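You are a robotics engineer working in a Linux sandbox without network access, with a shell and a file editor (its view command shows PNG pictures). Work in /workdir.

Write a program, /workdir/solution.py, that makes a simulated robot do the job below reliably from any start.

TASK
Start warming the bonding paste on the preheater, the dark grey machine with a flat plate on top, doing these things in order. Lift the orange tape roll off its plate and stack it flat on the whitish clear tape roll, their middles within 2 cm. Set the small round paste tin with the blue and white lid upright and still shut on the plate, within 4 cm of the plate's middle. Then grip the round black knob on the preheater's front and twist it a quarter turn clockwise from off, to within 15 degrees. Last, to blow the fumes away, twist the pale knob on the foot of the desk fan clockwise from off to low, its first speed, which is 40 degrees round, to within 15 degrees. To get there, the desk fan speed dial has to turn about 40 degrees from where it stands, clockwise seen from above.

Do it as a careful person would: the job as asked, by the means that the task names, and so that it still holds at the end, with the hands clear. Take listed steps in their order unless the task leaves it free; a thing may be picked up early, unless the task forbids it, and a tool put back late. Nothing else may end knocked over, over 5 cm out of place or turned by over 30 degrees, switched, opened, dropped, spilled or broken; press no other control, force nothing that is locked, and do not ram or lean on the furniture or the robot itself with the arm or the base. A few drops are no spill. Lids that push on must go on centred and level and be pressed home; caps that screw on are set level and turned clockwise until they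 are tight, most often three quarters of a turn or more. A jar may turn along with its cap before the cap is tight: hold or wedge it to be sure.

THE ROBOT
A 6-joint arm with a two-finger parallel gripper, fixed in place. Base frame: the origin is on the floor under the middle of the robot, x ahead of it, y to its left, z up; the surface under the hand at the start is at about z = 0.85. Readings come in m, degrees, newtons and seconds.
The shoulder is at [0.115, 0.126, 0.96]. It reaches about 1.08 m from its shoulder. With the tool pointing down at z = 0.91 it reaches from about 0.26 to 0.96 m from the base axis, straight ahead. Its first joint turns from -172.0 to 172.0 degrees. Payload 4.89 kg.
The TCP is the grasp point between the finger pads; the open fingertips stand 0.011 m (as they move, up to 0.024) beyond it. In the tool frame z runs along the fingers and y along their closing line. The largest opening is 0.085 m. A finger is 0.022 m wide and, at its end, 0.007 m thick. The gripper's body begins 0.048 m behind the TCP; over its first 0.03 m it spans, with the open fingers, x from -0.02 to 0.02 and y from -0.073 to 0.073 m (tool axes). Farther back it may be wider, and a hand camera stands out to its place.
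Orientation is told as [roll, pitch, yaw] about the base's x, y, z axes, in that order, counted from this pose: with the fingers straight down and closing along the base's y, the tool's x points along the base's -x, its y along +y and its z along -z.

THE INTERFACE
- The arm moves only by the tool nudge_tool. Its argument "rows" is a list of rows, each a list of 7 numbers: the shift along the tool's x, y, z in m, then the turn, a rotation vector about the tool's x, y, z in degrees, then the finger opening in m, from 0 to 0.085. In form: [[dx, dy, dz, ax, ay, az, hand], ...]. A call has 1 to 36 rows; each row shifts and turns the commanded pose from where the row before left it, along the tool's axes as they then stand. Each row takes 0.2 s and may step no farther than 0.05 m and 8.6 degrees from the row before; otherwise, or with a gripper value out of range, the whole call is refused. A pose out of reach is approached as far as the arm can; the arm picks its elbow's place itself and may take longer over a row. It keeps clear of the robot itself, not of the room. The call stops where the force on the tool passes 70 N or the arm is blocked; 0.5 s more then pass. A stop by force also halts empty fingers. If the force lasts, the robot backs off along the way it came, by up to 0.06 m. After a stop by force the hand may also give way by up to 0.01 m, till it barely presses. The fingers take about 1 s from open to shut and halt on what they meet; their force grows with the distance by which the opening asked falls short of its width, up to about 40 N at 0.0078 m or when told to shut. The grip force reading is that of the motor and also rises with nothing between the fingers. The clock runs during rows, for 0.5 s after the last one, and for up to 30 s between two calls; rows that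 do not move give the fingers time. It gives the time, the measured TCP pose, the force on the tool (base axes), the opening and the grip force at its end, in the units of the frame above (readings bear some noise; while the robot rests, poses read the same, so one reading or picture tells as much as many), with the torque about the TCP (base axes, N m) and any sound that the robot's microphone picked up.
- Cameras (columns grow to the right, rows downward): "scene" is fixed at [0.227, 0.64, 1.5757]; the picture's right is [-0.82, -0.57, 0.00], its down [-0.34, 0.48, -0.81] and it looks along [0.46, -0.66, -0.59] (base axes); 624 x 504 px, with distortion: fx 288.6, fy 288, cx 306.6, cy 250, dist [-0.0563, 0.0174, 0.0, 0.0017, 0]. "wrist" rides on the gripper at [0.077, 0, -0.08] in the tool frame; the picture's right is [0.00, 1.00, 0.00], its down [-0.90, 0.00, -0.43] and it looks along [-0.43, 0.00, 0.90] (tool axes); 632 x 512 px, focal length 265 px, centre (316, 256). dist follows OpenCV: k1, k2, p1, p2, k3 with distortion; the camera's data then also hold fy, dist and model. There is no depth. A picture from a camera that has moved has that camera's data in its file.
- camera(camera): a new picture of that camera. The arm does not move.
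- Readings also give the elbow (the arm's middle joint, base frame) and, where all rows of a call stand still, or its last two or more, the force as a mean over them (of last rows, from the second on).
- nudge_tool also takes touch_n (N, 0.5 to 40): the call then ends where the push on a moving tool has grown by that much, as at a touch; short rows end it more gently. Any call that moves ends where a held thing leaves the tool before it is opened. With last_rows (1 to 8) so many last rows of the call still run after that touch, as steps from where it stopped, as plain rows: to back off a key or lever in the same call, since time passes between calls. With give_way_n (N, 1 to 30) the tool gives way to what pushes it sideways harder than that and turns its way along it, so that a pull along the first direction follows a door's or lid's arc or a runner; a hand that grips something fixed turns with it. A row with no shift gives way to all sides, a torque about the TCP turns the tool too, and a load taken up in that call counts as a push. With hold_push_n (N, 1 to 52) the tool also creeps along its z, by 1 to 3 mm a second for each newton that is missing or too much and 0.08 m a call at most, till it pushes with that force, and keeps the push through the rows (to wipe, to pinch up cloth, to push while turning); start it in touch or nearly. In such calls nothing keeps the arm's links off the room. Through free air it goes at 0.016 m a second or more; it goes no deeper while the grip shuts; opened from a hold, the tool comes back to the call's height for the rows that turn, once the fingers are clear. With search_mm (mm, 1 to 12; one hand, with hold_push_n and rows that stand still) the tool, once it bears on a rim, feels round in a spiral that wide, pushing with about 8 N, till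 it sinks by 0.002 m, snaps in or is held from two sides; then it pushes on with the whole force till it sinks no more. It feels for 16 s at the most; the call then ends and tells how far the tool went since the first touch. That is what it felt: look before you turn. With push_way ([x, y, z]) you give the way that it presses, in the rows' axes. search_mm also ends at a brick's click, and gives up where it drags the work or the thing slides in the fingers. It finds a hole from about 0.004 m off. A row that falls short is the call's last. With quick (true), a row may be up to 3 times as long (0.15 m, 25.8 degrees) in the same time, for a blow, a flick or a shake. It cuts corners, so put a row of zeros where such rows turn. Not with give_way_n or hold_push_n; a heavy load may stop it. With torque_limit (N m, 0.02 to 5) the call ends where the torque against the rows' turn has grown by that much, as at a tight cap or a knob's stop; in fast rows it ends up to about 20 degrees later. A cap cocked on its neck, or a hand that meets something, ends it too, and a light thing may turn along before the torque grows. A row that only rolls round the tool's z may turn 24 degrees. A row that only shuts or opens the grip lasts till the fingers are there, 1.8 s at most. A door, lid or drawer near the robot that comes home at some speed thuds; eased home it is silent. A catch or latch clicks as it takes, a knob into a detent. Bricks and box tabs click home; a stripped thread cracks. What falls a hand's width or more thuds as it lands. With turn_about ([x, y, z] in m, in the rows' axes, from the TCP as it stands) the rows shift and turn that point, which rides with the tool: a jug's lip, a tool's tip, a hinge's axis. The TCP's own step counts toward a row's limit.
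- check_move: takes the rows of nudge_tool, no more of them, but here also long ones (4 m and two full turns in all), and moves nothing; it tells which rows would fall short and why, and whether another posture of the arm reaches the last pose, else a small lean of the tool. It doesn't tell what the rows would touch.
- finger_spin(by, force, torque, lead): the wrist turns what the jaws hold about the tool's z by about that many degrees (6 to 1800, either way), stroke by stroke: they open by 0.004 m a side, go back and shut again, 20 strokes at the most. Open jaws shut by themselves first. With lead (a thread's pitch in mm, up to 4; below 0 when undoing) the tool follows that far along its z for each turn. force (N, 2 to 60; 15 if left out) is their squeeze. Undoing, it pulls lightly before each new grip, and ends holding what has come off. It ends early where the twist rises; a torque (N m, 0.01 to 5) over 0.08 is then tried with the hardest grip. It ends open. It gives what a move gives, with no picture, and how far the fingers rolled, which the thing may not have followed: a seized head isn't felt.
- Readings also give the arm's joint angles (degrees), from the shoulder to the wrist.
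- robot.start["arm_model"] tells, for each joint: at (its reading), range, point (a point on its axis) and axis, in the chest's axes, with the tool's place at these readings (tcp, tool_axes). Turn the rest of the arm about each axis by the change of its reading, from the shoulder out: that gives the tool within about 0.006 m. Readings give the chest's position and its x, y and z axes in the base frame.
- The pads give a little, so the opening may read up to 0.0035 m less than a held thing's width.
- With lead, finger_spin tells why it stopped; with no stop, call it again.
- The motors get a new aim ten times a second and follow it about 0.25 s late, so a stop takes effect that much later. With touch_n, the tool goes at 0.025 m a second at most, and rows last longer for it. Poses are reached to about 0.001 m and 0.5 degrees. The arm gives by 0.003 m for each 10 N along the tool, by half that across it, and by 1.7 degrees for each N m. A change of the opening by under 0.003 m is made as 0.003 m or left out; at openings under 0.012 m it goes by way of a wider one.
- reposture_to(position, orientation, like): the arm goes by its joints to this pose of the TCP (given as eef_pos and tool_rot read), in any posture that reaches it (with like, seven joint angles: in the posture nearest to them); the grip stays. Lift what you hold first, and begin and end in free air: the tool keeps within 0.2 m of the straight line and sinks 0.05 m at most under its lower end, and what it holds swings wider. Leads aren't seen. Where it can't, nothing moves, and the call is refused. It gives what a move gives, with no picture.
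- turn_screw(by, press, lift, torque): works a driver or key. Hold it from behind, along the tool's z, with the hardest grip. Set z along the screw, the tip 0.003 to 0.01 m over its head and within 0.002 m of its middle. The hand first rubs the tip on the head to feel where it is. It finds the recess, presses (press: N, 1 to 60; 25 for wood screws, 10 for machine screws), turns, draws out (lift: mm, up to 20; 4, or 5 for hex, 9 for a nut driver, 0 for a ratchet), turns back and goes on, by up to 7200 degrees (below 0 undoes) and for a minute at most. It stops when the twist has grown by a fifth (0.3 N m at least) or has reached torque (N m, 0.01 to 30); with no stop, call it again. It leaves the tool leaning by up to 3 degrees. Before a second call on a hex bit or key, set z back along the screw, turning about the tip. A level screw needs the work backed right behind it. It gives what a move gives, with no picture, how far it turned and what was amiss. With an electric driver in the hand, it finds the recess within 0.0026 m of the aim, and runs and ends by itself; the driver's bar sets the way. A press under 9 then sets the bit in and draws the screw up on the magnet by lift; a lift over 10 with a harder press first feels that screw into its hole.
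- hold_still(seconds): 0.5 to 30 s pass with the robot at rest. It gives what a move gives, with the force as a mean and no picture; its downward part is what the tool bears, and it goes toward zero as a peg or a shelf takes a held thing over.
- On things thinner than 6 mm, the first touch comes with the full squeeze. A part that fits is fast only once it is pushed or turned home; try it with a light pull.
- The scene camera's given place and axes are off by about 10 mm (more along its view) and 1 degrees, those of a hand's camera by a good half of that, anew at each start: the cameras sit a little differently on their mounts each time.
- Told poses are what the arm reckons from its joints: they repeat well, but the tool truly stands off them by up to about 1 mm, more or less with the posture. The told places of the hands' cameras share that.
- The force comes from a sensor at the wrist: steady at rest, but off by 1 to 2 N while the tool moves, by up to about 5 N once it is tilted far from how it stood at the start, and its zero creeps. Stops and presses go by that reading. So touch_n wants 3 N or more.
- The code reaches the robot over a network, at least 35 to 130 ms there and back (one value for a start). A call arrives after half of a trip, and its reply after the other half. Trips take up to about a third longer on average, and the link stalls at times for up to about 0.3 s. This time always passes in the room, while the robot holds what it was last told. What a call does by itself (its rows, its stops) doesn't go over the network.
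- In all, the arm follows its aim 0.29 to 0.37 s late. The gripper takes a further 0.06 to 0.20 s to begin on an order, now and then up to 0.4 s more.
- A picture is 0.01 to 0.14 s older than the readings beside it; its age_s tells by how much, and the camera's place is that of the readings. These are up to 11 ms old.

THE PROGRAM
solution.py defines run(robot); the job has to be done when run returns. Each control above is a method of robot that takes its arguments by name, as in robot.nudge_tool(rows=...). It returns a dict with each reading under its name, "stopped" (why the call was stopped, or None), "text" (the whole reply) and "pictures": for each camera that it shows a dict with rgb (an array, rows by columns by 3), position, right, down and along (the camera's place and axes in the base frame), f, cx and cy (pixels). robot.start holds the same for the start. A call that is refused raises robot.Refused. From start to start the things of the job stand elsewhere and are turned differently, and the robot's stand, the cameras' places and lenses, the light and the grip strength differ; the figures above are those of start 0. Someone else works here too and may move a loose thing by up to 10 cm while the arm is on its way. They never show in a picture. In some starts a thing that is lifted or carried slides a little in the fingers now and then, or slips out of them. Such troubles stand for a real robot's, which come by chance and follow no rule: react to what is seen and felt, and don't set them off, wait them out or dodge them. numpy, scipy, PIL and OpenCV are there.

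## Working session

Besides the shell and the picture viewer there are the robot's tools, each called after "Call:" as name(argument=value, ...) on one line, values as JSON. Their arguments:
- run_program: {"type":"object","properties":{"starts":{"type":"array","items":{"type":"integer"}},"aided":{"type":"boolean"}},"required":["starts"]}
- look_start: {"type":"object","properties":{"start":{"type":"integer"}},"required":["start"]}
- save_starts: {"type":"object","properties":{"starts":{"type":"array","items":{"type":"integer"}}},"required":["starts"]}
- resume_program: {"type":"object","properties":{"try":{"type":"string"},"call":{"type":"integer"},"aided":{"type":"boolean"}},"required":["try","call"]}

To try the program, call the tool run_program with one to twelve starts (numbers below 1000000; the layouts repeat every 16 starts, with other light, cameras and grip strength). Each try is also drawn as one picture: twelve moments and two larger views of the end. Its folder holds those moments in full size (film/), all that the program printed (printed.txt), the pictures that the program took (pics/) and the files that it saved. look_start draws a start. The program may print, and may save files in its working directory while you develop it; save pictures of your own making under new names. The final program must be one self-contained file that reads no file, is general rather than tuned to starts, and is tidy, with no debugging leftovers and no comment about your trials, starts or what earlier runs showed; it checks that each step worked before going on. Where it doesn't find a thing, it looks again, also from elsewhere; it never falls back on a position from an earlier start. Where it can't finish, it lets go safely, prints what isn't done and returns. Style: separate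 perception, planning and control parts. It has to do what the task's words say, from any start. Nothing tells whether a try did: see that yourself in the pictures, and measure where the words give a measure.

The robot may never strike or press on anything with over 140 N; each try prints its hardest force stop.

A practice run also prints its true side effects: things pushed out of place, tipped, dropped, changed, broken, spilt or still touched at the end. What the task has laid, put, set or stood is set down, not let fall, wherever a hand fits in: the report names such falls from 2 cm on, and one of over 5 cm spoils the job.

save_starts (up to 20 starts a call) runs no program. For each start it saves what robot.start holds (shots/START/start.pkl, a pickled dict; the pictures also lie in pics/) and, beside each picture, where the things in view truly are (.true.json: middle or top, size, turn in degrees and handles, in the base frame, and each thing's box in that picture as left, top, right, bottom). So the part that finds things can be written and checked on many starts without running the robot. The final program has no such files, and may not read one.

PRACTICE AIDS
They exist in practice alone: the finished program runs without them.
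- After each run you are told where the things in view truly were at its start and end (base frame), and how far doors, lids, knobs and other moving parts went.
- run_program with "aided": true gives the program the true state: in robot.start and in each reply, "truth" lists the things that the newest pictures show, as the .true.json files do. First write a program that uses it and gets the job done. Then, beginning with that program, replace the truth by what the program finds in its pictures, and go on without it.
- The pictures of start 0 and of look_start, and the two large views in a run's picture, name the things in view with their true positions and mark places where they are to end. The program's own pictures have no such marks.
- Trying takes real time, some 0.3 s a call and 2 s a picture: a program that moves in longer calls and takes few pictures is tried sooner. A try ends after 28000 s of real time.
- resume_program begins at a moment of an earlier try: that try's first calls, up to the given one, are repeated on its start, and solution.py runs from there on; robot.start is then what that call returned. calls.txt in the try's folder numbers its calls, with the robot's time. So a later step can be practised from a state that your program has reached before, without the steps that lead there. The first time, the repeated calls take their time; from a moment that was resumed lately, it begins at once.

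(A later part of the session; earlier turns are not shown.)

View /tmp/a.png

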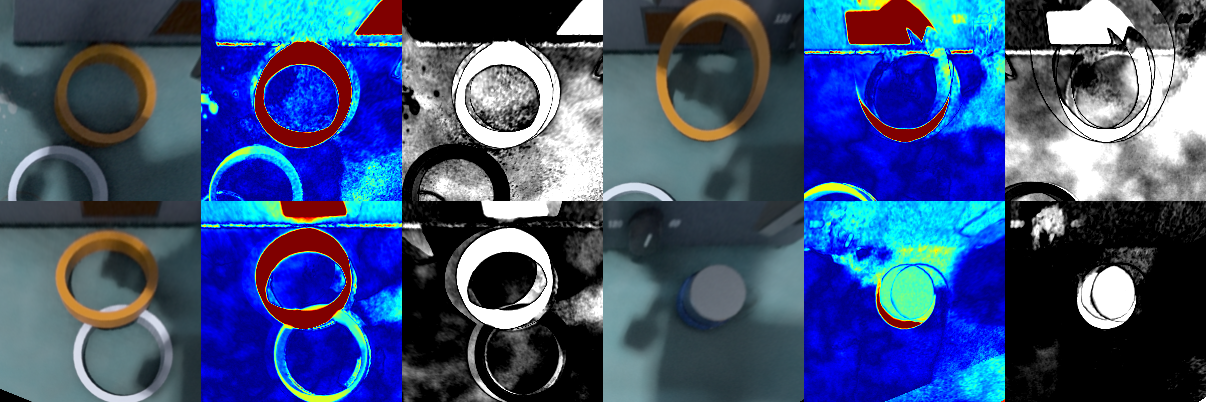

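```bash
cd /workdir/dev && ls -la && cat build.sh && cat p1_head.py p2_core.py
```

```text
total 148
drwxr-xr-x 2 agent agent  4096 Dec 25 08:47 .
drwxr-xr-x 8 agent agent  4096 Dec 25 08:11 ..
-rw-r--r-- 1 agent agent  3526 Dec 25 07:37 base.py
-rwxr-xr-x 1 agent agent   173 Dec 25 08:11 build.sh
-rw-r--r-- 1 agent agent   624 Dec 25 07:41 data.py
-rw-r--r-- 1 agent agent   703 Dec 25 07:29 geo.py
-rw-r--r-- 1 agent agent  1817 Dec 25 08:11 hook.py
-rw-r--r-- 1 agent agent  1266 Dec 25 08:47 inject.py
-rw-r--r-- 1 agent agent  2229 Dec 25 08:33 lib.py
-rw-r--r-- 1 agent agent   768 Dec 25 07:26 mont.py
-rw-r--r-- 1 agent agent   852 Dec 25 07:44 mounts.pkl
-rw-r--r-- 1 agent agent  1508 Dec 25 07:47 mounts2.pkl
-rw-r--r-- 1 agent agent  4093 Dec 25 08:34 p1_head.py
-rw-r--r-- 1 agent agent 10738 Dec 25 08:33 p2_core.py
-rw-r--r-- 1 agent agent 10300 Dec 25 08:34 p3_things.py
-rw-r--r-- 1 agent agent  9520 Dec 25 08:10 p4_plan.py
-rw-r--r-- 1 agent agent  2990 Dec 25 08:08 p5_ctrl.py
-rw-r--r-- 1 agent agent 12060 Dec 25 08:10 p6_job.py
-rw-r--r-- 1 agent agent  1138 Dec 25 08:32 sumlog.py
-rw-r--r-- 1 agent agent  2408 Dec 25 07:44 t_ba.py
-rw-r--r-- 1 agent agent  1120 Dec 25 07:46 t_dim.py
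-rw-r--r-- 1 agent agent  2826 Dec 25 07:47 t_dim2.py
-rw-r--r-- 1 agent agent  3498 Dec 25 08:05 t_find.py
-rw-r--r-- 1 agent agent   723 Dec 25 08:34 t_knob.py
-rw-r--r-- 1 agent agent   872 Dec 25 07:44 t_pad.py
-rw-r--r-- 1 agent agent  2223 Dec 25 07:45 t_pad2.py
-rw-r--r-- 1 agent agent   314 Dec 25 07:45 t_pad3.py
-rw-r--r-- 1 agent agent  2488 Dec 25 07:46 t_pad4.py
-rw-r--r-- 1 agent agent  1223 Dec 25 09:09 v.py
#!/bin/bash
cd /workdir/dev; cat p[0-9]_*.py > ../solution.py; [ "$1" = dev ] && cat hook.py >> ../solution.py; python3 -m py_compile ../solution.py && wc -l ../solution.py
"""Start warming the bonding paste: clear the preheater's plate, set the tin on it, turn on heat and fan.

The file has five parts: dimensions, perception, planning, control and the job itself.
Lengths are in metres and angles in degrees, in the robot's base frame unless said otherwise.
"""
from collections import namedtuple
from functools import lru_cache
from itertools import cycle

import cv2
import numpy as np
from scipy.ndimage import maximum_filter
from scipy.spatial.transform import Rotation

# ----------------------------------------------------------------------------------------------
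# Dimensions and frames
# ----------------------------------------------------------------------------------------------

X, Y, Z = np.eye(3)

BENCH_Z = 0.85
ROLL_RADIUS, ROLL_BORE = 0.046, 0.038
ORANGE_HEIGHT, CLEAR_HEIGHT = 0.010, 0.012
TIN_HEIGHT, LID_RADIUS, LID_HEIGHT, LABEL_RADIUS = 0.019, 0.028, 0.009, 0.0235
PLATE_DEPTH, PLATE_WIDTH, PLATE_HEIGHT = 0.200, 0.430, 0.078
PLATE_Z = BENCH_Z + PLATE_HEIGHT
PLATE_THICKNESS = 0.006
PANEL_SETBACK = 0.111                       # from the preheater's front to the plate's middle
PANEL_WIDTH, PANEL_BOTTOM = 0.404, 0.010
KNOB_RADIUS, KNOB_LENGTH, KNOB_HEIGHT = 0.013, 0.0185, 0.034
POINTER_LENGTH, POINTER_WIDTH = 0.0114, 0.0034
FOOT_RADIUS, FOOT_HEIGHT = 0.105, 0.013
BOSS_RADIUS, BOSS_HEIGHT, BOSS_WALL = 0.0346, 0.035, 0.019   # the step on the fan's foot that bears the dial
DIAL_RADIUS, DIAL_HEIGHT = 0.0154, 0.015
RIB_LENGTH, RIB_WIDTH, RIB_HEIGHT = 0.032, 0.0087, 0.0115
CAGE_RADIUS, CAGE_DEPTH = 0.14, 0.11
CAGE_PLACE = np.array([0.045, 0.0, 0.225])  # the middle of the fan's cage, behind and above the dial

WIDE_OPEN = 0.085
FINGER_WIDTH, FINGER_THICKNESS = 0.022, 0.007
TOOL_DOWN = np.diag([-1.0, 1.0, -1.0])
CAMERA_PLACE = np.array([0.077, 0.0, -0.08])  # in the tool frame
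CAMERA_PITCH = 25.5                           # between the camera's view and the fingers


def turn(axis, degrees):
    return Rotation.from_rotvec(np.radians(degrees) * np.asarray(axis, float)).as_matrix()


def heading(degrees):
    return turn(Z, degrees) @ X


def bearing(vector):
    return np.degrees(np.arctan2(vector[1], vector[0]))


def wrap(degrees, period=360.0):
    return (degrees + period / 2) % period - period / 2


def level_distance(a, b):
    return float(np.linalg.norm((a - b)[:2]))


def finger_reach(opening):
    """How far the fingertips stand beyond the TCP; their links swing forward as they shut."""
    def link(width):
        return np.sqrt(0.0572 ** 2 - (width / 2 - 0.005) ** 2)
    return 0.011 + link(opening) - link(WIDE_OPEN)


class Pose(namedtuple("Pose", "origin axes")):
    """A frame: its origin, and a matrix with its axes as columns."""

    def place(self, points):
        return self.origin + np.asarray(points) @ self.axes.T

    def local(self, points):
        return (np.asarray(points) - self.origin) @ self.axes

    def carry(self, inner):
        return Pose(self.place(inner.origin), self.axes @ inner.axes)

    def relative(self, other):
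        return Pose(self.local(other.origin), self.axes.T @ other.axes)

    def inverted(self):
        return Pose(self.local(np.zeros(3)), self.axes.T)

    def shifted(self, shift):
        return Pose(self.origin + shift, self.axes)

    def lifted_to(self, z):
        return self.shifted((z - self.origin[2]) * Z)

    def stepped(self, step):
        """Shifted by step[:3] along, and turned by step[3:] about, its own axes."""
        return Pose(self.place(step[:3]), self.axes @ turn(step[3:], 1.0))

    def step_to(self, other):
        step = self.relative(other)
        return np.concatenate([step.origin, Rotation.from_matrix(step.axes).as_rotvec(degrees=True)])

    def swung(self, pivot, axis, degrees):
        rotation = turn(axis, degrees)
        return Pose(pivot + rotation @ (self.origin - pivot), rotation @ self.axes)

    @property
    def tilt(self):
        return float(np.degrees(np.arccos(np.clip(abs(self.axes[2, 2]), 0, 1))))


def level(origin, yaw=0.0):
    return Pose(np.asarray(origin, float), turn(Z, yaw))


# ----------------------------------------------------------------------------------------------
# Perception: fitting outlines to pictures
# ----------------------------------------------------------------------------------------------

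# Tones are sums of log colours, so shadows and colour casts leave their edges much the same.
TONES = {
    "light": [[1 / 3, 1 / 3, 1 / 3]],
    "red": [[1.0, 0.0, 0.0]],
    "orange": [[0.6, 0.0, -0.6]],
    "blue": [[-0.3, -0.7, 1.0]],
    "grey": [[2.0, -2.0, 0.0]],
    "any": [[0.4, 0.4, 0.4], [2.0, -2.0, 0.0], [0.0, -2.0, 2.0]],
}
FAINT_EDGE = 0.03   # change of tone per pixel at which an edge counts half

# Points along an edge. Seen from the camera the tone is higher to the left of the tangents;
# with the tone "any", either side may be the higher.
Edge = namedtuple("Edge", "points tangents tone")
Fit = namedtuple("Fit", "pose support")


class View:
    """A wrist picture with its camera's pose; mount corrects the told pose, in the camera's axes."""

    def __init__(self, picture, mount=None):
        told = Pose(np.asarray(picture["position"], float),
                    np.column_stack([picture["right"], picture["down"], picture["along"]]))
        self.camera = told.carry(mount) if mount else told
        self.focal = np.array([picture["f"], picture.get("fy", picture["f"])])
        self.centre = np.array([picture["cx"], picture["cy"]])
        rgb = picture["rgb"]
        if np.any(picture.get("dist", 0)):
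            matrix = np.vstack([np.column_stack([np.diag(self.focal), self.centre]), Z])
            rgb = cv2.undistort(rgb, matrix, np.asarray(picture["dist"], float))
        self.colour = np.log(cv2.GaussianBlur(rgb.astype(np.float32), (0, 0), 0.7) + 10)
        self.known_slopes = {}

    def slopes(self, tone):
        """Softly saturated gradients of a tone; for "any", with their angle doubled."""
        if tone not in self.known_slopes:
            smooth = np.atleast_3d(cv2.GaussianBlur(toned(self.colour, tone), (0, 0), 1.0))
            dv, du = np.gradient(smooth, axis=(0, 1))
            power = (du ** 2 + dv ** 2).sum(axis=2, keepdims=True) + FAINT_EDGE ** 2
            self.known_slopes[tone] = (doubled(du, dv).sum(axis=2) / power if tone == "any"
                                       else np.dstack([du, dv]) / np.sqrt(power))
        return self.known_slopes[tone]

    def project(self, points):
        seen = self.camera.local(points)
        return self.centre + self.focal * seen[..., :2] / np.maximum(seen[..., 2:], 1e-3)

    def shows(self, pixels, margin=3):
        size = np.array(self.colour.shape[1::-1])
        return np.all((pixels >= margin) & (pixels < size - margin), axis=-1)

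    def colours(self, points):
        return sample(self.colour, self.project(points))


def toned(colours, tone):
    return colours @ np.float32(TONES[tone]).T


def doubled(u, v):
    """Vectors with their angle doubled, so that opposite ones become alike."""
    return np.stack([u * u - v * v, 2 * u * v], axis=-1)


def sample(image, pixels):
    """The image's values at the pixels, with channels last; zero outside of it."""
    flat = pixels.reshape(-1, 2).astype(np.float32)
    rows = np.pad(flat, ((0, -len(flat) % 512), (0, 0))).reshape(-1, 512, 2)
    values = cv2.remap(image, rows, None, cv2.INTER_LINEAR).reshape(-1, image.shape[2])
    return values[:len(flat)].reshape(*pixels.shape[:-1], -1)


def arc(radius, z, tone, first=0.0, last=360.0, count=40):
    """Part of a circle about the z axis; the tone is higher inside it."""
    angles = np.radians(first + (last - first) * (np.arange(count) + 0.5) / count)
    cos, sin, zero = np.cos(angles), np.sin(angles), np.zeros(count)
    return Edge(np.column_stack([radius * cos, radius * sin, zero + z]), np.column_stack([-sin, cos, zero]), tone)


def near_arc(eye, radius, z, tone, count=20, trim=5.0):
    first, last = facing(eye, radius)
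    return arc(radius, z, tone, first + trim, last - trim, count)


def far_arc(eye, radius, z, tone, count=20, trim=5.0):
    first, last = facing(eye, radius)
    return arc(radius, z, tone, last + trim, first + 360 - trim, count)


def flanks(eye, radius, bottom, top, tone, count=4):
    """The two straight sides of a cylinder about the z axis; the tone is higher between them."""
    left, right = (radius * heading(angle) for angle in facing(eye, radius))
    return [line(right + bottom * Z, right + top * Z, tone, count), line(left + top * Z, left + bottom * Z, tone, count)]


def inverse(edge):
    return edge._replace(tangents=-edge.tangents)


def line(start, end, tone, count=10):
    start, end = np.asarray(start, float), np.asarray(end, float)
    shares = np.linspace(0.12, 0.88, count)[:, None]
    tangent = (end - start) / np.linalg.norm(end - start)
    return Edge(start + shares * (end - start), np.tile(tangent, (count, 1)), tone)


def rectangle(low, high, z, tone, counts):
    """A rectangle in a plane of constant z; the tone is higher inside it."""
    corners = [(low[0], low[1], z), (high[0], low[1], z), (high[0], high[1], z), (low[0], high[1], z)]
    return [line(corners[k], corners[(k + 1) % 4], tone, counts[k % 2]) for k in range(4)]


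def facing(eye, radius):
    """The range of bearings in which a cylinder about the z axis turns its wall to the eye."""
    half = np.degrees(np.arccos(min(1.0, radius / max(np.hypot(eye[0], eye[1]), 1e-6))))
    return bearing(eye) - half, bearing(eye) + half


def grid(xs, ys, zs=(0.0,)):
    return np.stack(np.meshgrid(xs, ys, zs, indexing="ij"), axis=-1)


def span(half, step):
    count = int(round(half / step))
    return np.arange(-count, count + 1) * step


def edge_scores(view, edge, pose, shifts):
    """For each of the shifts of a pose, how well the picture's gradients bear out an edge."""
    offsets = (shifts @ view.camera.axes).T.astype(np.float32)
    places = view.camera.local(pose.place(edge.points)).astype(np.float32)
    tangents = (edge.tangents @ pose.axes.T @ view.camera.axes).astype(np.float32)
    focal, centre = view.focal.astype(np.float32), view.centre.astype(np.float32)
    scores = np.zeros(len(shifts), np.float32)
    for place, (tx, ty, tz) in zip(places, tangents):
        x, y, depth = offsets + place[:, None]
        u, v = np.array([x, y]) / np.maximum(depth, 1e-3)
        nu, nv = ty - v * tz, u * tz - tx
        length = np.sqrt(nu * nu + nv * nv) + 1e-9
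        nu, nv = doubled(nu / length, nv / length).T if edge.tone == "any" else (nu / length, nv / length)
        du, dv = sample(view.slopes(edge.tone), np.stack([centre[0] + focal[0] * u, centre[1] + focal[1] * v], axis=-1)).T
        scores += du * nu + dv * nv
    return scores


def scan(views, outline, pose, shifts, turns=(0.0,), count=1):
    """The poses at which an outline fits best, over a grid of shifts and turns about its z axis."""
    flat = shifts.reshape(-1, 3) @ pose.axes.T
    poses = [pose.stepped([0, 0, 0, 0, 0, degrees]) for degrees in turns]
    scores = np.array([sum(edge_scores(view, edge, turned, flat) for view in views
                           for edge in outline(turned.local(view.camera.origin))) for turned in poses])
    volume = scores.reshape(len(poses), *shifts.shape[:-1])
    peaks = np.flatnonzero(volume == maximum_filter(volume, size=5))
    best = peaks[np.argsort(-scores.flat[peaks])[:count]]
    return [poses[k].shifted(flat[i]) for k, i in zip(*np.divmod(best, len(flat)))]


def match_edge(view, edge, pose, reach):
    """Search across an edge: the pixels where it lies, its normals, and a weight for each point."""
    pixels = view.project(pose.place(edge.points))
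    ahead = view.project(pose.place(edge.points + 1e-4 * edge.tangents)) - pixels
    normals = ahead[:, ::-1] * [1, -1] / (np.linalg.norm(ahead, axis=1, keepdims=True) + 1e-12)
    steps = span(reach + 1.0, 0.5)
    profiles = toned(sample(view.colour, pixels[:, None] + steps[:, None] * normals[:, None]), edge.tone)
    slopes = profiles[:, 2:] - profiles[:, :-2]
    slopes = np.linalg.norm(slopes, axis=2) if edge.tone == "any" else slopes[..., 0]
    offsets = steps[2:-2]
    before, middle, after = slopes[:, :-2], slopes[:, 1:-1], slopes[:, 2:]
    strength = np.where((middle >= before) & (middle > after), np.maximum(middle, 0), 0)
    best = np.arange(len(pixels)), np.argmax(strength * (1 - 0.6 * (offsets / reach) ** 2), axis=1)
    bend = np.minimum(before[best] - 2 * middle[best] + after[best], -1e-9)
    offset = offsets[best[1]] + np.clip(0.25 * (before[best] - after[best]) / bend, -0.25, 0.25)
    weight = strength[best] ** 2 / (strength[best] ** 2 + FAINT_EDGE ** 2) * view.shows(pixels)
    return pixels + offset[:, None] * normals, normals, weight


def refine(views, outline, start, spread, reaches=(5, 4, 3, 2, 2)):
    """Fit an outline's pose by robust least squares.

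    spread tells how far each of the six values of Pose.stepped is expected to be off. The support
    is the share of the outline in view that lies on edges of the pictures.
    """
    spread = np.asarray(spread, float)
    free = np.flatnonzero(spread)
    values = np.zeros(len(free))

    def pose_of(values):
        step = np.zeros(6)
        step[free] = values * spread[free]
        return start.stepped(step)

    def misses(values):
        pose = pose_of(values)
        return np.concatenate([((view.project(pose.place(edge.points)) - pixels) * normals).sum(axis=1)
                               for view, edge, pixels, normals, _ in matches])

    for reach in reaches:
        pose = pose_of(values)
        matches = [(view, edge, *match_edge(view, edge, pose, reach))
                   for view in views for edge in outline(pose.local(view.camera.origin))]
        strength = np.concatenate([match[-1] for match in matches])
        miss = misses(values)
        slope = np.column_stack([(misses(values + 1e-3 * unit) - miss) / 1e-3 for unit in np.eye(len(free))])
        change = np.zeros(len(free))
        for _ in range(4):
            weight = strength / (1 + ((miss + slope @ change) / (0.5 * reach)) ** 2) ** 2
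            change = -np.linalg.solve(slope.T @ (weight[:, None] * slope) + np.eye(len(free)),
                                      slope.T @ (weight * miss) + values)
        values = values + change
    in_view = sum(view.shows(pixels).sum() for view, _, pixels, _, _ in matches)
    on_edges = strength[np.abs(misses(values)) < 1.2].sum()
    return Fit(pose_of(values), float(on_edges / max(in_view, 0.6 * len(strength))))


def best_fit(fits, least):
    """The pose of the best supported fit, or None if it has too little support."""
    best = max(fits, key=lambda fit: fit.support, default=None)
    return best.pose if best and best.support >= least else None
```

```bash
cd /workdir/dev && cat p3_things.py
```

```text
# ----------------------------------------------------------------------------------------------
# Perception: the things of the job
# ----------------------------------------------------------------------------------------------

# Edges of the open hand's left half in the tool frame: of a finger pad, and of the palm.
HAND_EDGES = [
    ((-0.011, 0.0433, -0.026), (-0.011, 0.0433, 0.008)),
    ((-0.008, 0.043, 0.0109), (0.008, 0.043, 0.0109)),
    ((0.011, 0.0435, 0.0081), (0.011, 0.049, 0.0081)),
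    ((0.011, 0.0435, -0.0261), (0.011, 0.0485, -0.0261)),
    ((0.011, 0.050, -0.022), (0.011, 0.050, 0.0)),
    ((0.0103, 0.0072, -0.0485), (0.0103, 0.0142, -0.0485)),
    ((0.011, 0.0, -0.0513), (0.011, 0.0072, -0.0488)),
]


def find_mount(pictures):
    """How the wrist camera truly sits, from where the open hand shows in its pictures."""
    camera = Pose(CAMERA_PLACE, turn(Y, -CAMERA_PITCH) @ np.column_stack([Y, -X, Z]))
    edges = []
    for start, end in np.array(HAND_EDGES):
        edges.append(line(camera.local(start), camera.local(end), "light"))
        edges.append(line(camera.local(end * [1, -1, 1]), camera.local(start * [1, -1, 1]), "light"))
    blend = np.mean([picture["rgb"] for picture in pictures], axis=0)   # only the hand stays sharp
    view = View(dict(pictures[0], rgb=blend, position=np.zeros(3), right=X, down=Y, along=Z))
    shifts = grid(span(0.018, 0.001), span(0.018, 0.001), span(0.028, 0.002))
    guesses = scan([view], lambda eye: edges, view.camera, shifts, count=12)
    hand = best_fit([refine([view], lambda eye: edges, guess, [0.01] * 3 + [0.5] * 3) for guess in guesses], 0.55)
    return hand and hand.relative(view.camera)


# Outlines take the eye's place in the thing's own frame. Rolls and tin have their origin in the
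# middle of their underside.

def orange_outline(eye):
    return [far_arc(eye, ROLL_RADIUS, ORANGE_HEIGHT, "orange", 26), near_arc(eye, ROLL_RADIUS, 0, "orange"),
            inverse(near_arc(eye, ROLL_BORE, ORANGE_HEIGHT, "orange", 16, trim=10)),
            inverse(far_arc(eye, ROLL_BORE, 0, "orange", 18, trim=20))]


def clear_outline(eye):
    return [arc(ROLL_RADIUS, CLEAR_HEIGHT, "red"), inverse(arc(ROLL_BORE, CLEAR_HEIGHT, "red"))]


def tin_outline(eye):
    return [arc(LABEL_RADIUS, TIN_HEIGHT, "red", count=30), inverse(arc(LABEL_RADIUS, TIN_HEIGHT, "blue", count=20)),
            far_arc(eye, LID_RADIUS, TIN_HEIGHT, "blue", 14),
            near_arc(eye, LID_RADIUS, TIN_HEIGHT - LID_HEIGHT, "blue", 12)]


def preheater_outline(eye):
    """The preheater's origin is the middle of its plate's top, with x from its front to its back."""
    corner = np.array([PLATE_DEPTH, PLATE_WIDTH]) / 2
    right, back, left, _ = rectangle(-corner, corner, 0, "any", (10, 14))
    front = rectangle(-corner, corner, -PLATE_THICKNESS, "light", (10, 8))[3]
    low_left, low_right = (np.array([-PANEL_SETBACK, y, PANEL_BOTTOM - PLATE_HEIGHT])
                           for y in (PANEL_WIDTH / 2, -PANEL_WIDTH / 2))
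    return [right, back._replace(tone="grey"), left, front, line(low_left, low_right, "any", 14),
            line(low_left, low_left + 0.04 * Z, "any", 3), line(low_right, low_right + 0.04 * Z, "any", 3)]


def pointer_outline(eye):
    """The knob's origin is on the panel, with z out of it and x along the white pointer."""
    return rectangle((0, -POINTER_WIDTH / 2), (POINTER_LENGTH, POINTER_WIDTH / 2), KNOB_LENGTH, "light", (8, 2))


def foot_outline(eye):
    return [near_arc(eye, FOOT_RADIUS, 0.002, "grey", 30), far_arc(eye, FOOT_RADIUS, FOOT_HEIGHT, "grey", 30)]


def dial_body_outline(eye):
    """The dial's origin is on top of the boss, with z up and x along its rib."""
    return [near_arc(eye, DIAL_RADIUS, 0.001, "light", 14), near_arc(eye, DIAL_RADIUS, DIAL_HEIGHT, "light", 8),
            far_arc(eye, DIAL_RADIUS, DIAL_HEIGHT, "light", 10), *flanks(eye, DIAL_RADIUS, 0, DIAL_HEIGHT, "light"),
            near_arc(eye, BOSS_RADIUS, 0, "light", 18), *flanks(eye, BOSS_RADIUS, -BOSS_WALL, 0, "any")]


def rib_outline(eye):
    corner = np.array([RIB_LENGTH, RIB_WIDTH]) / 2
    return rectangle(-corner, corner, DIAL_HEIGHT + RIB_HEIGHT, "light", (10, 3))


def search_area(near, heights=(0.0,)):
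    """Where to scan for a thing: round a point if one is given, else all over the bench in reach."""
    if near is None:
        return level([0.77, 0.05, BENCH_Z]), grid(span(0.30, 0.004), span(0.52, 0.004), heights)
    return level(near).lifted_to(BENCH_Z), grid(span(0.13, 0.003), span(0.13, 0.003), heights)


def fit_round(views, outline, guesses, height_spread, least):
    """Fit a round thing as the guesses lie, unless it fits clearly better when it leans."""
    parallel = [refine(views, outline, guess, [0.006, 0.006, height_spread, 0, 0, 0]) for guess in guesses]
    leaning = [refine(views, outline, guess, [0.01, 0.01, 0.01, 10, 10, 0], (8, 6, 5, 4, 3, 2, 2)) for guess in guesses]
    return best_fit(parallel + [fit._replace(support=fit.support - 0.08) for fit in leaning], least)


def find_lying(views, outline, near, heights, least):
    """The pose of a round thing that lies flat at one of the heights, or leans near one."""
    base, shifts = search_area(near, np.array(heights) - BENCH_Z)
    return fit_round(views, outline, scan(views, outline, base, shifts, count=5), 0, least)


def find_held(view, outline, expected):
    """The pose of a thing between the fingers, which may have slid from where it is expected."""
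    shifts = grid(span(0.012, 0.002), span(0.012, 0.002), span(0.012, 0.002))
    return fit_round([view], outline, [expected, *scan([view], outline, expected, shifts, count=2)], 0.004, 0.35)


def find_orange_roll(views, near=None):
    return find_lying(views, orange_outline, near, (BENCH_Z, BENCH_Z + CLEAR_HEIGHT, PLATE_Z), 0.45)


def find_tin(views, near=None):
    return find_lying(views, tin_outline, near, (BENCH_Z, PLATE_Z), 0.6)


def find_clear_roll(views, near=None):
    guesses = scan(views, clear_outline, *search_area(near), count=6)
    fits = [refine(views, clear_outline, guess, [0.006, 0.006, 0, 0, 0, 0], (3, 2, 2)) for guess in guesses]
    return best_fit([fit for fit in fits if has_whitish_top(views, fit.pose)], 0.45)


def has_whitish_top(views, roll):
    """Whether the roll's top is lighter in all three colours than what shows through its bore."""
    top = roll.place(arc((ROLL_RADIUS + ROLL_BORE) / 2, CLEAR_HEIGHT, None).points)
    bore = roll.place(arc(ROLL_BORE / 2, CLEAR_HEIGHT, None).points)
    return any((np.median(view.colours(top), axis=0) - np.median(view.colours(bore), axis=0)).min() > 0.1
               for view in views)


def find_preheater(views):
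    shifts = grid(span(0.21, 0.006), span(0.36, 0.006))
    guesses = scan(views[:1], preheater_outline, level([0.82, 0.05, PLATE_Z]), shifts, span(30, 2.5), count=6)
    return best_fit([refine(views, preheater_outline, guess, [0.01, 0.01, 0, 0, 0, 2]) for guess in guesses], 0.5)


def find_knob(views, preheater):
    """The knob's frame while its pointer stands at off, straight up."""
    panel = preheater.carry(Pose(np.array([-PANEL_SETBACK, 0, KNOB_HEIGHT - PLATE_HEIGHT]), np.column_stack([Z, Y, -X])))
    shifts = grid(span(0.002, 0.001), span(PLATE_WIDTH / 2, 0.001), span(0.008, 0.001))
    guesses = scan(views, pointer_outline, panel, shifts, count=8)
    fits = [refine(views, pointer_outline, guess, [0.001, 0.003, 0.003, 0, 0, 0], (3, 4, 4)) for guess in guesses]
    return best_fit([fit for fit in fits if shows_pointer(views, fit.pose)], 0.6)


def shows_pointer(views, knob):
    """Whether the pointer is clearly lighter than all the rest of the knob's face."""
    pointer = knob.place(line(KNOB_LENGTH * Z, KNOB_LENGTH * Z + POINTER_LENGTH * X, None).points)
    face = knob.place(arc(0.6 * KNOB_RADIUS, KNOB_LENGTH, None, 45, 315).points)
    return all(np.median(view.colours(pointer).mean(axis=1)) > view.colours(face).mean(axis=1).max() + 0.3
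               for view in views)


def read_knob(views, knob):
    """How far the knob stands clockwise from off, or None."""
    guesses = scan(views, pointer_outline, knob, grid(span(0.003, 0.001), span(0.003, 0.001)), span(180, 4.0), count=4)
    fits = [refine(views, pointer_outline, guess, [0.002, 0.002, 0, 0, 0, 5], (3, 4, 4)) for guess in guesses]
    turned = best_fit([fit for fit in fits if shows_pointer(views, fit.pose)], 0.6)
    return turned and -bearing(knob.relative(turned).axes[:, 0])


def find_fan_foot(views):
    guesses = scan(views, foot_outline, *search_area(None), count=6)
    return best_fit([refine(views, foot_outline, guess, [0.01, 0.01, 0, 0, 0, 0]) for guess in guesses], 0.35)


def find_dial(views, foot):
    """The dial's frame; its x axis lies along the rib, the way that leads to the foot's middle."""
    shifts = grid(span(FOOT_RADIUS - 0.02, 0.002), span(FOOT_RADIUS - 0.02, 0.002))
    guesses = scan(views, dial_body_outline, foot.shifted(BOSS_HEIGHT * Z), shifts, count=5)
    body = best_fit([refine(views, dial_body_outline, guess, [0.003, 0.003, 0.0005, 0, 0, 0], (3, 2, 2))
                     for guess in guesses], 0.4)
    if body is None:
        return None
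    guesses = scan(views, rib_outline, body, grid(span(0.001, 0.001), span(0.001, 0.001)), span(90, 3.0), count=3)
    rib = best_fit([refine(views, rib_outline, guess, [0.001, 0.001, 0.001, 0, 0, 5], (2, 2, 2)) for guess in guesses], 0.4)
    if rib is None:
        return None
    inward = bearing(foot.origin - body.origin)
    return level(body.origin, inward + wrap(bearing(rib.axes[:, 0]) - inward, 180))


def clutter(views, points):
    """For points on the bench: 0 where some view shows its bare top, up to 1 where none does."""
    around = points.reshape(-1, 3).mean(axis=0) + grid(span(0.14, 0.01), span(0.14, 0.01)).reshape(-1, 3)
    least = np.ones(points.shape[:-1])
    for view in views:
        seen = view.shows(view.project(around))
        if seen.mean() > 0.5:
            change = view.colours(points) - np.median(view.colours(around[seen]), axis=0)
            hue = np.linalg.norm(change - change.mean(axis=-1, keepdims=True), axis=-1)
            share = np.clip((hue - 0.07) / 0.1, 0, 1)
            least = np.where(view.shows(view.project(points)), np.minimum(least, share), least)
    return least
```

```bash
cd /workdir/dev && cat p4_plan.py p5_ctrl.py
```

```text
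# ----------------------------------------------------------------------------------------------
# Planning
# ----------------------------------------------------------------------------------------------

MARGIN = 0.015                  # kept between the hand and the preheater or the fan
CRUISE_Z = BENCH_Z + 0.10       # the hand travels above this, over all that lies on the bench
LIFT = 0.015                    # a carried thing passes this far above the plate
HOVER = 0.035                   # a last look is taken from this far above a grip or a set-down
SWINGS = span(90, 15.0)         # azimuths of the hand that are considered

# A round thing to carry: the pads close on `width`, `offsets` from its middle along their closing line.
Loose = namedtuple("Loose", "name find outline height width offsets opening")
ORANGE_ROLL = Loose("orange tape roll", find_orange_roll, orange_outline, ORANGE_HEIGHT, ROLL_RADIUS - ROLL_BORE,
                    np.array([1, -1]) * (ROLL_RADIUS + ROLL_BORE) / 2, 0.030)
TIN = Loose("paste tin", find_tin, tin_outline, TIN_HEIGHT, 2 * LID_RADIUS, [0.0], 0.078)

# grip is the tool's pose in the thing's frame; that frame goes from source to target by way of carry_z.
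Transfer = namedtuple("Transfer", "thing grip source target carry_z")

# The hand closes at grip, which it reaches from standoff, and swings about the axis through pivot.
Twist = namedtuple("Twist", "standoff grip pivot axis degrees width opening")


def aimed(elevation, azimuth):
    """Tool axes with the fingers pointing `elevation` below level and closing sideways."""
    return turn(Z, azimuth) @ turn(Y, elevation - 90) @ TOOL_DOWN


def survey_poses():
    """Endless rounds of poses that overlook the bench."""
    return cycle([Pose(np.array([x, y, z]), aimed(elevation, azimuth)) for x, y, z, elevation, azimuth in [
        (0.56, -0.08, 1.22, 70, 0), (0.56, 0.28, 1.22, 70, 0), (0.56, 0.10, 1.22, 70, 0),
        (0.62, 0.05, 1.26, 85, 0), (0.52, 0.30, 1.16, 65, -20), (0.52, -0.12, 1.16, 65, 15)]])


def sweep(path, stride, swing):
    """Poses along a path, without its first, no more than stride and swing apart."""
    poses = []
    for start, end in zip(path, path[1:]):
        shift, rotation = np.split(start.step_to(end), 2)
        count = int(np.ceil(max(np.linalg.norm(shift) / stride, np.linalg.norm(rotation) / swing) - 1e-6))
        poses += [start.stepped(np.concatenate([shift, rotation]) * (k + 1) / count) for k in range(count)]
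    return poses


@lru_cache(None)
def hand_points(opening):
    """Points all over the fingers, their links, the hand's base, the wrist and the camera."""
    half = opening / 2
    boxes = [((0, 0, 0), (FINGER_WIDTH / 2, half + FINGER_THICKNESS, finger_reach(opening))),
             ((0, 0, -0.055), (0.02, half + 0.031, 0.025)), ((0, 0, -0.115), (0.036, 0.036, 0.035)),
             ((0, 0, -0.2), (0.045, 0.045, 0.05)), (CAMERA_PLACE, (0.018, 0.018, 0.018))]
    cube = grid(*[np.linspace(-1, 1, 4)] * 3).reshape(-1, 3)
    return np.vstack([np.add(middle, cube * size) for middle, size in boxes])


def finger_prints(pose, opening):
    """Points on the bench under the two open fingers."""
    sides = np.outer([1, -1], opening / 2 + np.array([0.001, 0.007, 0.014])).ravel()
    points = pose.place(grid(span(0.012, 0.012), sides, [finger_reach(opening)]).reshape(-1, 3))
    return points * [1, 1, 0] + BENCH_Z * Z


class Fixtures(namedtuple("Fixtures", "preheater foot dial")):
    """Where the preheater, the fan's foot and its dial stand; the dial's rib is as at off."""

    def clearance(self, poses, opening):
        """The least distance of the hand from the preheater and from the fan's cage."""
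        points = np.vstack([pose.place(hand_points(opening)) for pose in poses])
        box = np.abs(self.preheater.local(points) + PLATE_HEIGHT * Z) - [PANEL_SETBACK, PLATE_WIDTH / 2, PLATE_HEIGHT]
        along, across, up = (self.dial.local(points) - CAGE_PLACE).T
        cage = np.column_stack([np.abs(along) - CAGE_DEPTH / 2, np.hypot(across, up) - CAGE_RADIUS])
        return min((np.linalg.norm(np.maximum(out, 0), axis=1) + np.minimum(out.max(axis=1), 0)).min()
                   for out in (box, cage))

    def floor(self, point):
        """The height of the plate or the bench under a point."""
        over_plate = np.all(np.abs(self.preheater.local(point)[:2]) < [PLATE_DEPTH / 2, PLATE_WIDTH / 2])
        return PLATE_Z if over_plate else BENCH_Z


def cruising(pose):
    """The pose, raised as far as need be for the whole hand to be above CRUISE_Z."""
    return pose.shifted(max(0.0, CRUISE_Z - pose.place(hand_points(WIDE_OPEN))[:, 2].min()) * Z)


def plan_route(fixtures, start, goal, opening):
    """Up, across and down; by way of a retreat toward the robot if something is in between."""
    first, last = cruising(start), cruising(goal)
    if fixtures is None:
        return [first, last, goal]
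    wanted = min(MARGIN, fixtures.clearance([first, last], opening)) - 0.003
    for retreat in (0.0, 0.06, 0.12):
        across = [first, first.shifted(retreat * (Z / 2 - X)), last.shifted(retreat * (Z / 2 - X)), last]
        if fixtures.clearance([first, *sweep(across, 0.02, 5.0)], opening) >= wanted:
            break
    return [*across, goal]


def plan_viewpoint(fixtures, target, distance, pitch, azimuth):
    """A pose with the camera aimed at the target, from farther off if the hand needs the room."""
    axes, sight = aimed(pitch + CAMERA_PITCH, azimuth), aimed(pitch, azimuth)[:, 2]
    for extra in (0.0, 0.02, 0.04, 0.07, 0.1, 0.15, 0.2):
        pose = Pose(target - (distance + extra) * sight - axes @ CAMERA_PLACE, axes)
        if fixtures.clearance([pose], WIDE_OPEN) > MARGIN:
            break
    return pose


def grip_of(thing, elevation, offset):
    """The tool's pose in a thing's frame, with the shut fingertips 2 mm above its underside."""
    axes = aimed(elevation, 0)
    tips = offset * Y + (0.002 + FINGER_WIDTH / 2 * np.cos(np.radians(elevation))) * Z
    return Pose(tips - finger_reach(thing.width) * axes[:, 2], axes)


def rank_stands(fixtures, views, thing, place, grip):
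    """The ways to turn a thing's frame at its place, with a cost for the hand in that grip; best first."""
    frames = [place.stepped([0, 0, 0, 0, 0, azimuth - bearing(place.axes[:, 0])]) for azimuth in SWINGS]
    tools = [frame.carry(grip) for frame in frames]
    room = np.array([fixtures.clearance([tool.shifted(1.5 * MARGIN * Z)], thing.opening) for tool in tools])
    costs = np.abs(SWINGS) / 90 + 10 * np.maximum(0, 1 - room / MARGIN)
    if fixtures.floor(place.origin) == BENCH_Z:
        costs += 8 * clutter(views, np.array([finger_prints(tool, thing.opening) for tool in tools])).mean(axis=1)
    return [(costs[k], frames[k]) for k in np.argsort(costs)]


def plan_transfers(fixtures, thing, source, source_views, target, target_views):
    """The ways to move a thing from one place to another, best first."""
    short_hop = level_distance(source.origin, target.origin) < 0.12
    carry_z = max(source.origin[2] + LIFT, target.origin[2] + LIFT, BENCH_Z + 0.045 if short_hop else PLATE_Z + LIFT)
    plans = []
    for elevation in (90, 78, 70):
        for offset in thing.offsets:
            grip = grip_of(thing, elevation, offset)
            target_cost, target_frame = rank_stands(fixtures, target_views, thing, target, grip)[0]
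            for cost, frame in rank_stands(fixtures, source_views, thing, source, grip):
                sunk = (source.origin - frame.place(offset * Y))[2] / ROLL_RADIUS   # a leaning roll's low side
                plans.append((cost + target_cost + (90 - elevation) / 24 + 10 * sunk,
                              Transfer(thing, grip, frame, target_frame, carry_z)))
    return [plan for _, plan in sorted(plans, key=lambda pair: pair[0])]


def key_poses(plan):
    """The poses that the arm has to reach for a transfer, moved outward for a margin."""
    frames = [plan.source.shifted((plan.thing.height + HOVER) * Z), plan.source, plan.source.lifted_to(plan.carry_z),
              plan.target.lifted_to(plan.carry_z), plan.target]
    return [frame.shifted(MARGIN * heading(bearing(frame.origin))).carry(plan.grip) for frame in frames]


def plan_knob_twist(knob, degrees):
    """Pinch the knob's sides steeply from above, with the fingertips just clear of the panel."""
    inward = -knob.axes[:, 2]
    axes = aimed(70, bearing(inward))
    corner = knob.origin - 0.004 * inward - 0.006 * Z
    grip = Pose(corner - finger_reach(2 * KNOB_RADIUS) * axes[:, 2] + FINGER_WIDTH / 2 * axes[:, 0], axes)
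    grip = grip.swung(knob.origin, inward, -degrees / 2)
    standoff = grip.shifted(-0.035 * grip.axes[:, 2] - 0.02 * inward)
    return Twist(standoff, grip, knob.origin, inward, degrees, 2 * KNOB_RADIUS, 0.045)


def plan_dial_twist(fixtures, dial, degrees):
    """Pinch the dial's round body from under the cage, on the side that leaves the hand most room."""
    def grip_at(azimuth):
        axes = aimed(45, azimuth)
        corner = dial.origin + 0.0035 * Z
        return Pose(corner - finger_reach(2 * DIAL_RADIUS) * axes[:, 2] - FINGER_WIDTH / 2 * axes[:, 0], axes)

    def room(middle):
        return fixtures.clearance([grip_at(middle + share * degrees) for share in (-0.5, 0, 0.5)], 0.05)

    grip = grip_at(max(bearing(fixtures.dial.axes[:, 0]) + span(30, 2.0), key=room) + degrees / 2)
    return Twist(grip.shifted(-0.075 * grip.axes[:, 2]), grip, dial.origin, -Z, degrees, 2 * DIAL_RADIUS, 0.05)


# ----------------------------------------------------------------------------------------------
# Control
# ----------------------------------------------------------------------------------------------

MOST_ROWS = 36
TOUCH_FORCE = 4.0
TWIST_TORQUE = 1.0
SHUT = 0.0


class Mishap(Exception):
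    """Something did not go as planned; the step has to look again."""


class Arm:
    """Moves the tool through poses in the base frame and keeps track of where it is told to be."""

    def __init__(self, robot):
        self.robot = robot
        self.reading = robot.start
        self.opening = WIDE_OPEN
        self.aim = self.pose

    @property
    def pose(self):
        rotation = Rotation.from_euler("xyz", self.reading["tool_rot"], degrees=True).as_matrix()
        return Pose(np.asarray(self.reading["eef_pos"], float), rotation @ TOOL_DOWN)

    def rows(self, poses):
        return [[*map(float, before.step_to(after)), self.opening] for before, after in zip([self.aim, *poses], poses)]

    def reaches(self, poses):
        return "every row is in reach" in self.robot.check_move(rows=self.rows(poses))["text"]

    def follow(self, path, stride, swing, **guards):
        """Go along a path; returns why the robot stopped on the way, or None."""
        poses = sweep([self.aim, *path], stride, swing)
        for first in range(0, len(poses), MOST_ROWS):
            part = poses[first:first + MOST_ROWS]
            self.reading = self.robot.nudge_tool(rows=self.rows(part), **guards)
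            strayed = np.linalg.norm(self.pose.origin - part[-1].origin) > 0.005
            self.aim = self.pose if strayed or self.reading["stopped"] else part[-1]
            if self.reading["stopped"]:
                return self.reading["stopped"]
        return None

    def move(self, *path, stride=0.04):
        stopped = self.follow(path, stride, 7.0)
        if stopped:
            raise Mishap(stopped)

    def feel(self, goal):
        """Creep toward the goal until the hand touches something; returns how far short it stopped."""
        stopped = self.follow([goal], 0.003, 1.0, touch_n=TOUCH_FORCE)
        return float(np.linalg.norm(self.pose.origin - goal.origin)) if stopped else 0.0

    def swing(self, pivot, axis, degrees):
        """Turn about a fixed axis, unless what is held resists."""
        path = [self.aim.swung(pivot, axis, degrees * share) for share in np.linspace(0, 1, 2 + int(abs(degrees) / 4))]
        self.follow(path, 0.02, 5.0, torque_limit=TWIST_TORQUE)

    def set_fingers(self, opening):
        self.opening = opening
        self.reading = self.robot.nudge_tool(rows=self.rows([self.aim]))

    def holds(self, width):
        return self.opening == SHUT and abs(self.reading["opening"] - width) < 0.006

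    def picture(self):
        """A wrist picture, once the arm has come to rest."""
        self.set_fingers(self.opening)
        self.aim = self.pose
        return self.robot.camera(camera="wrist")["pictures"]["wrist"]
```

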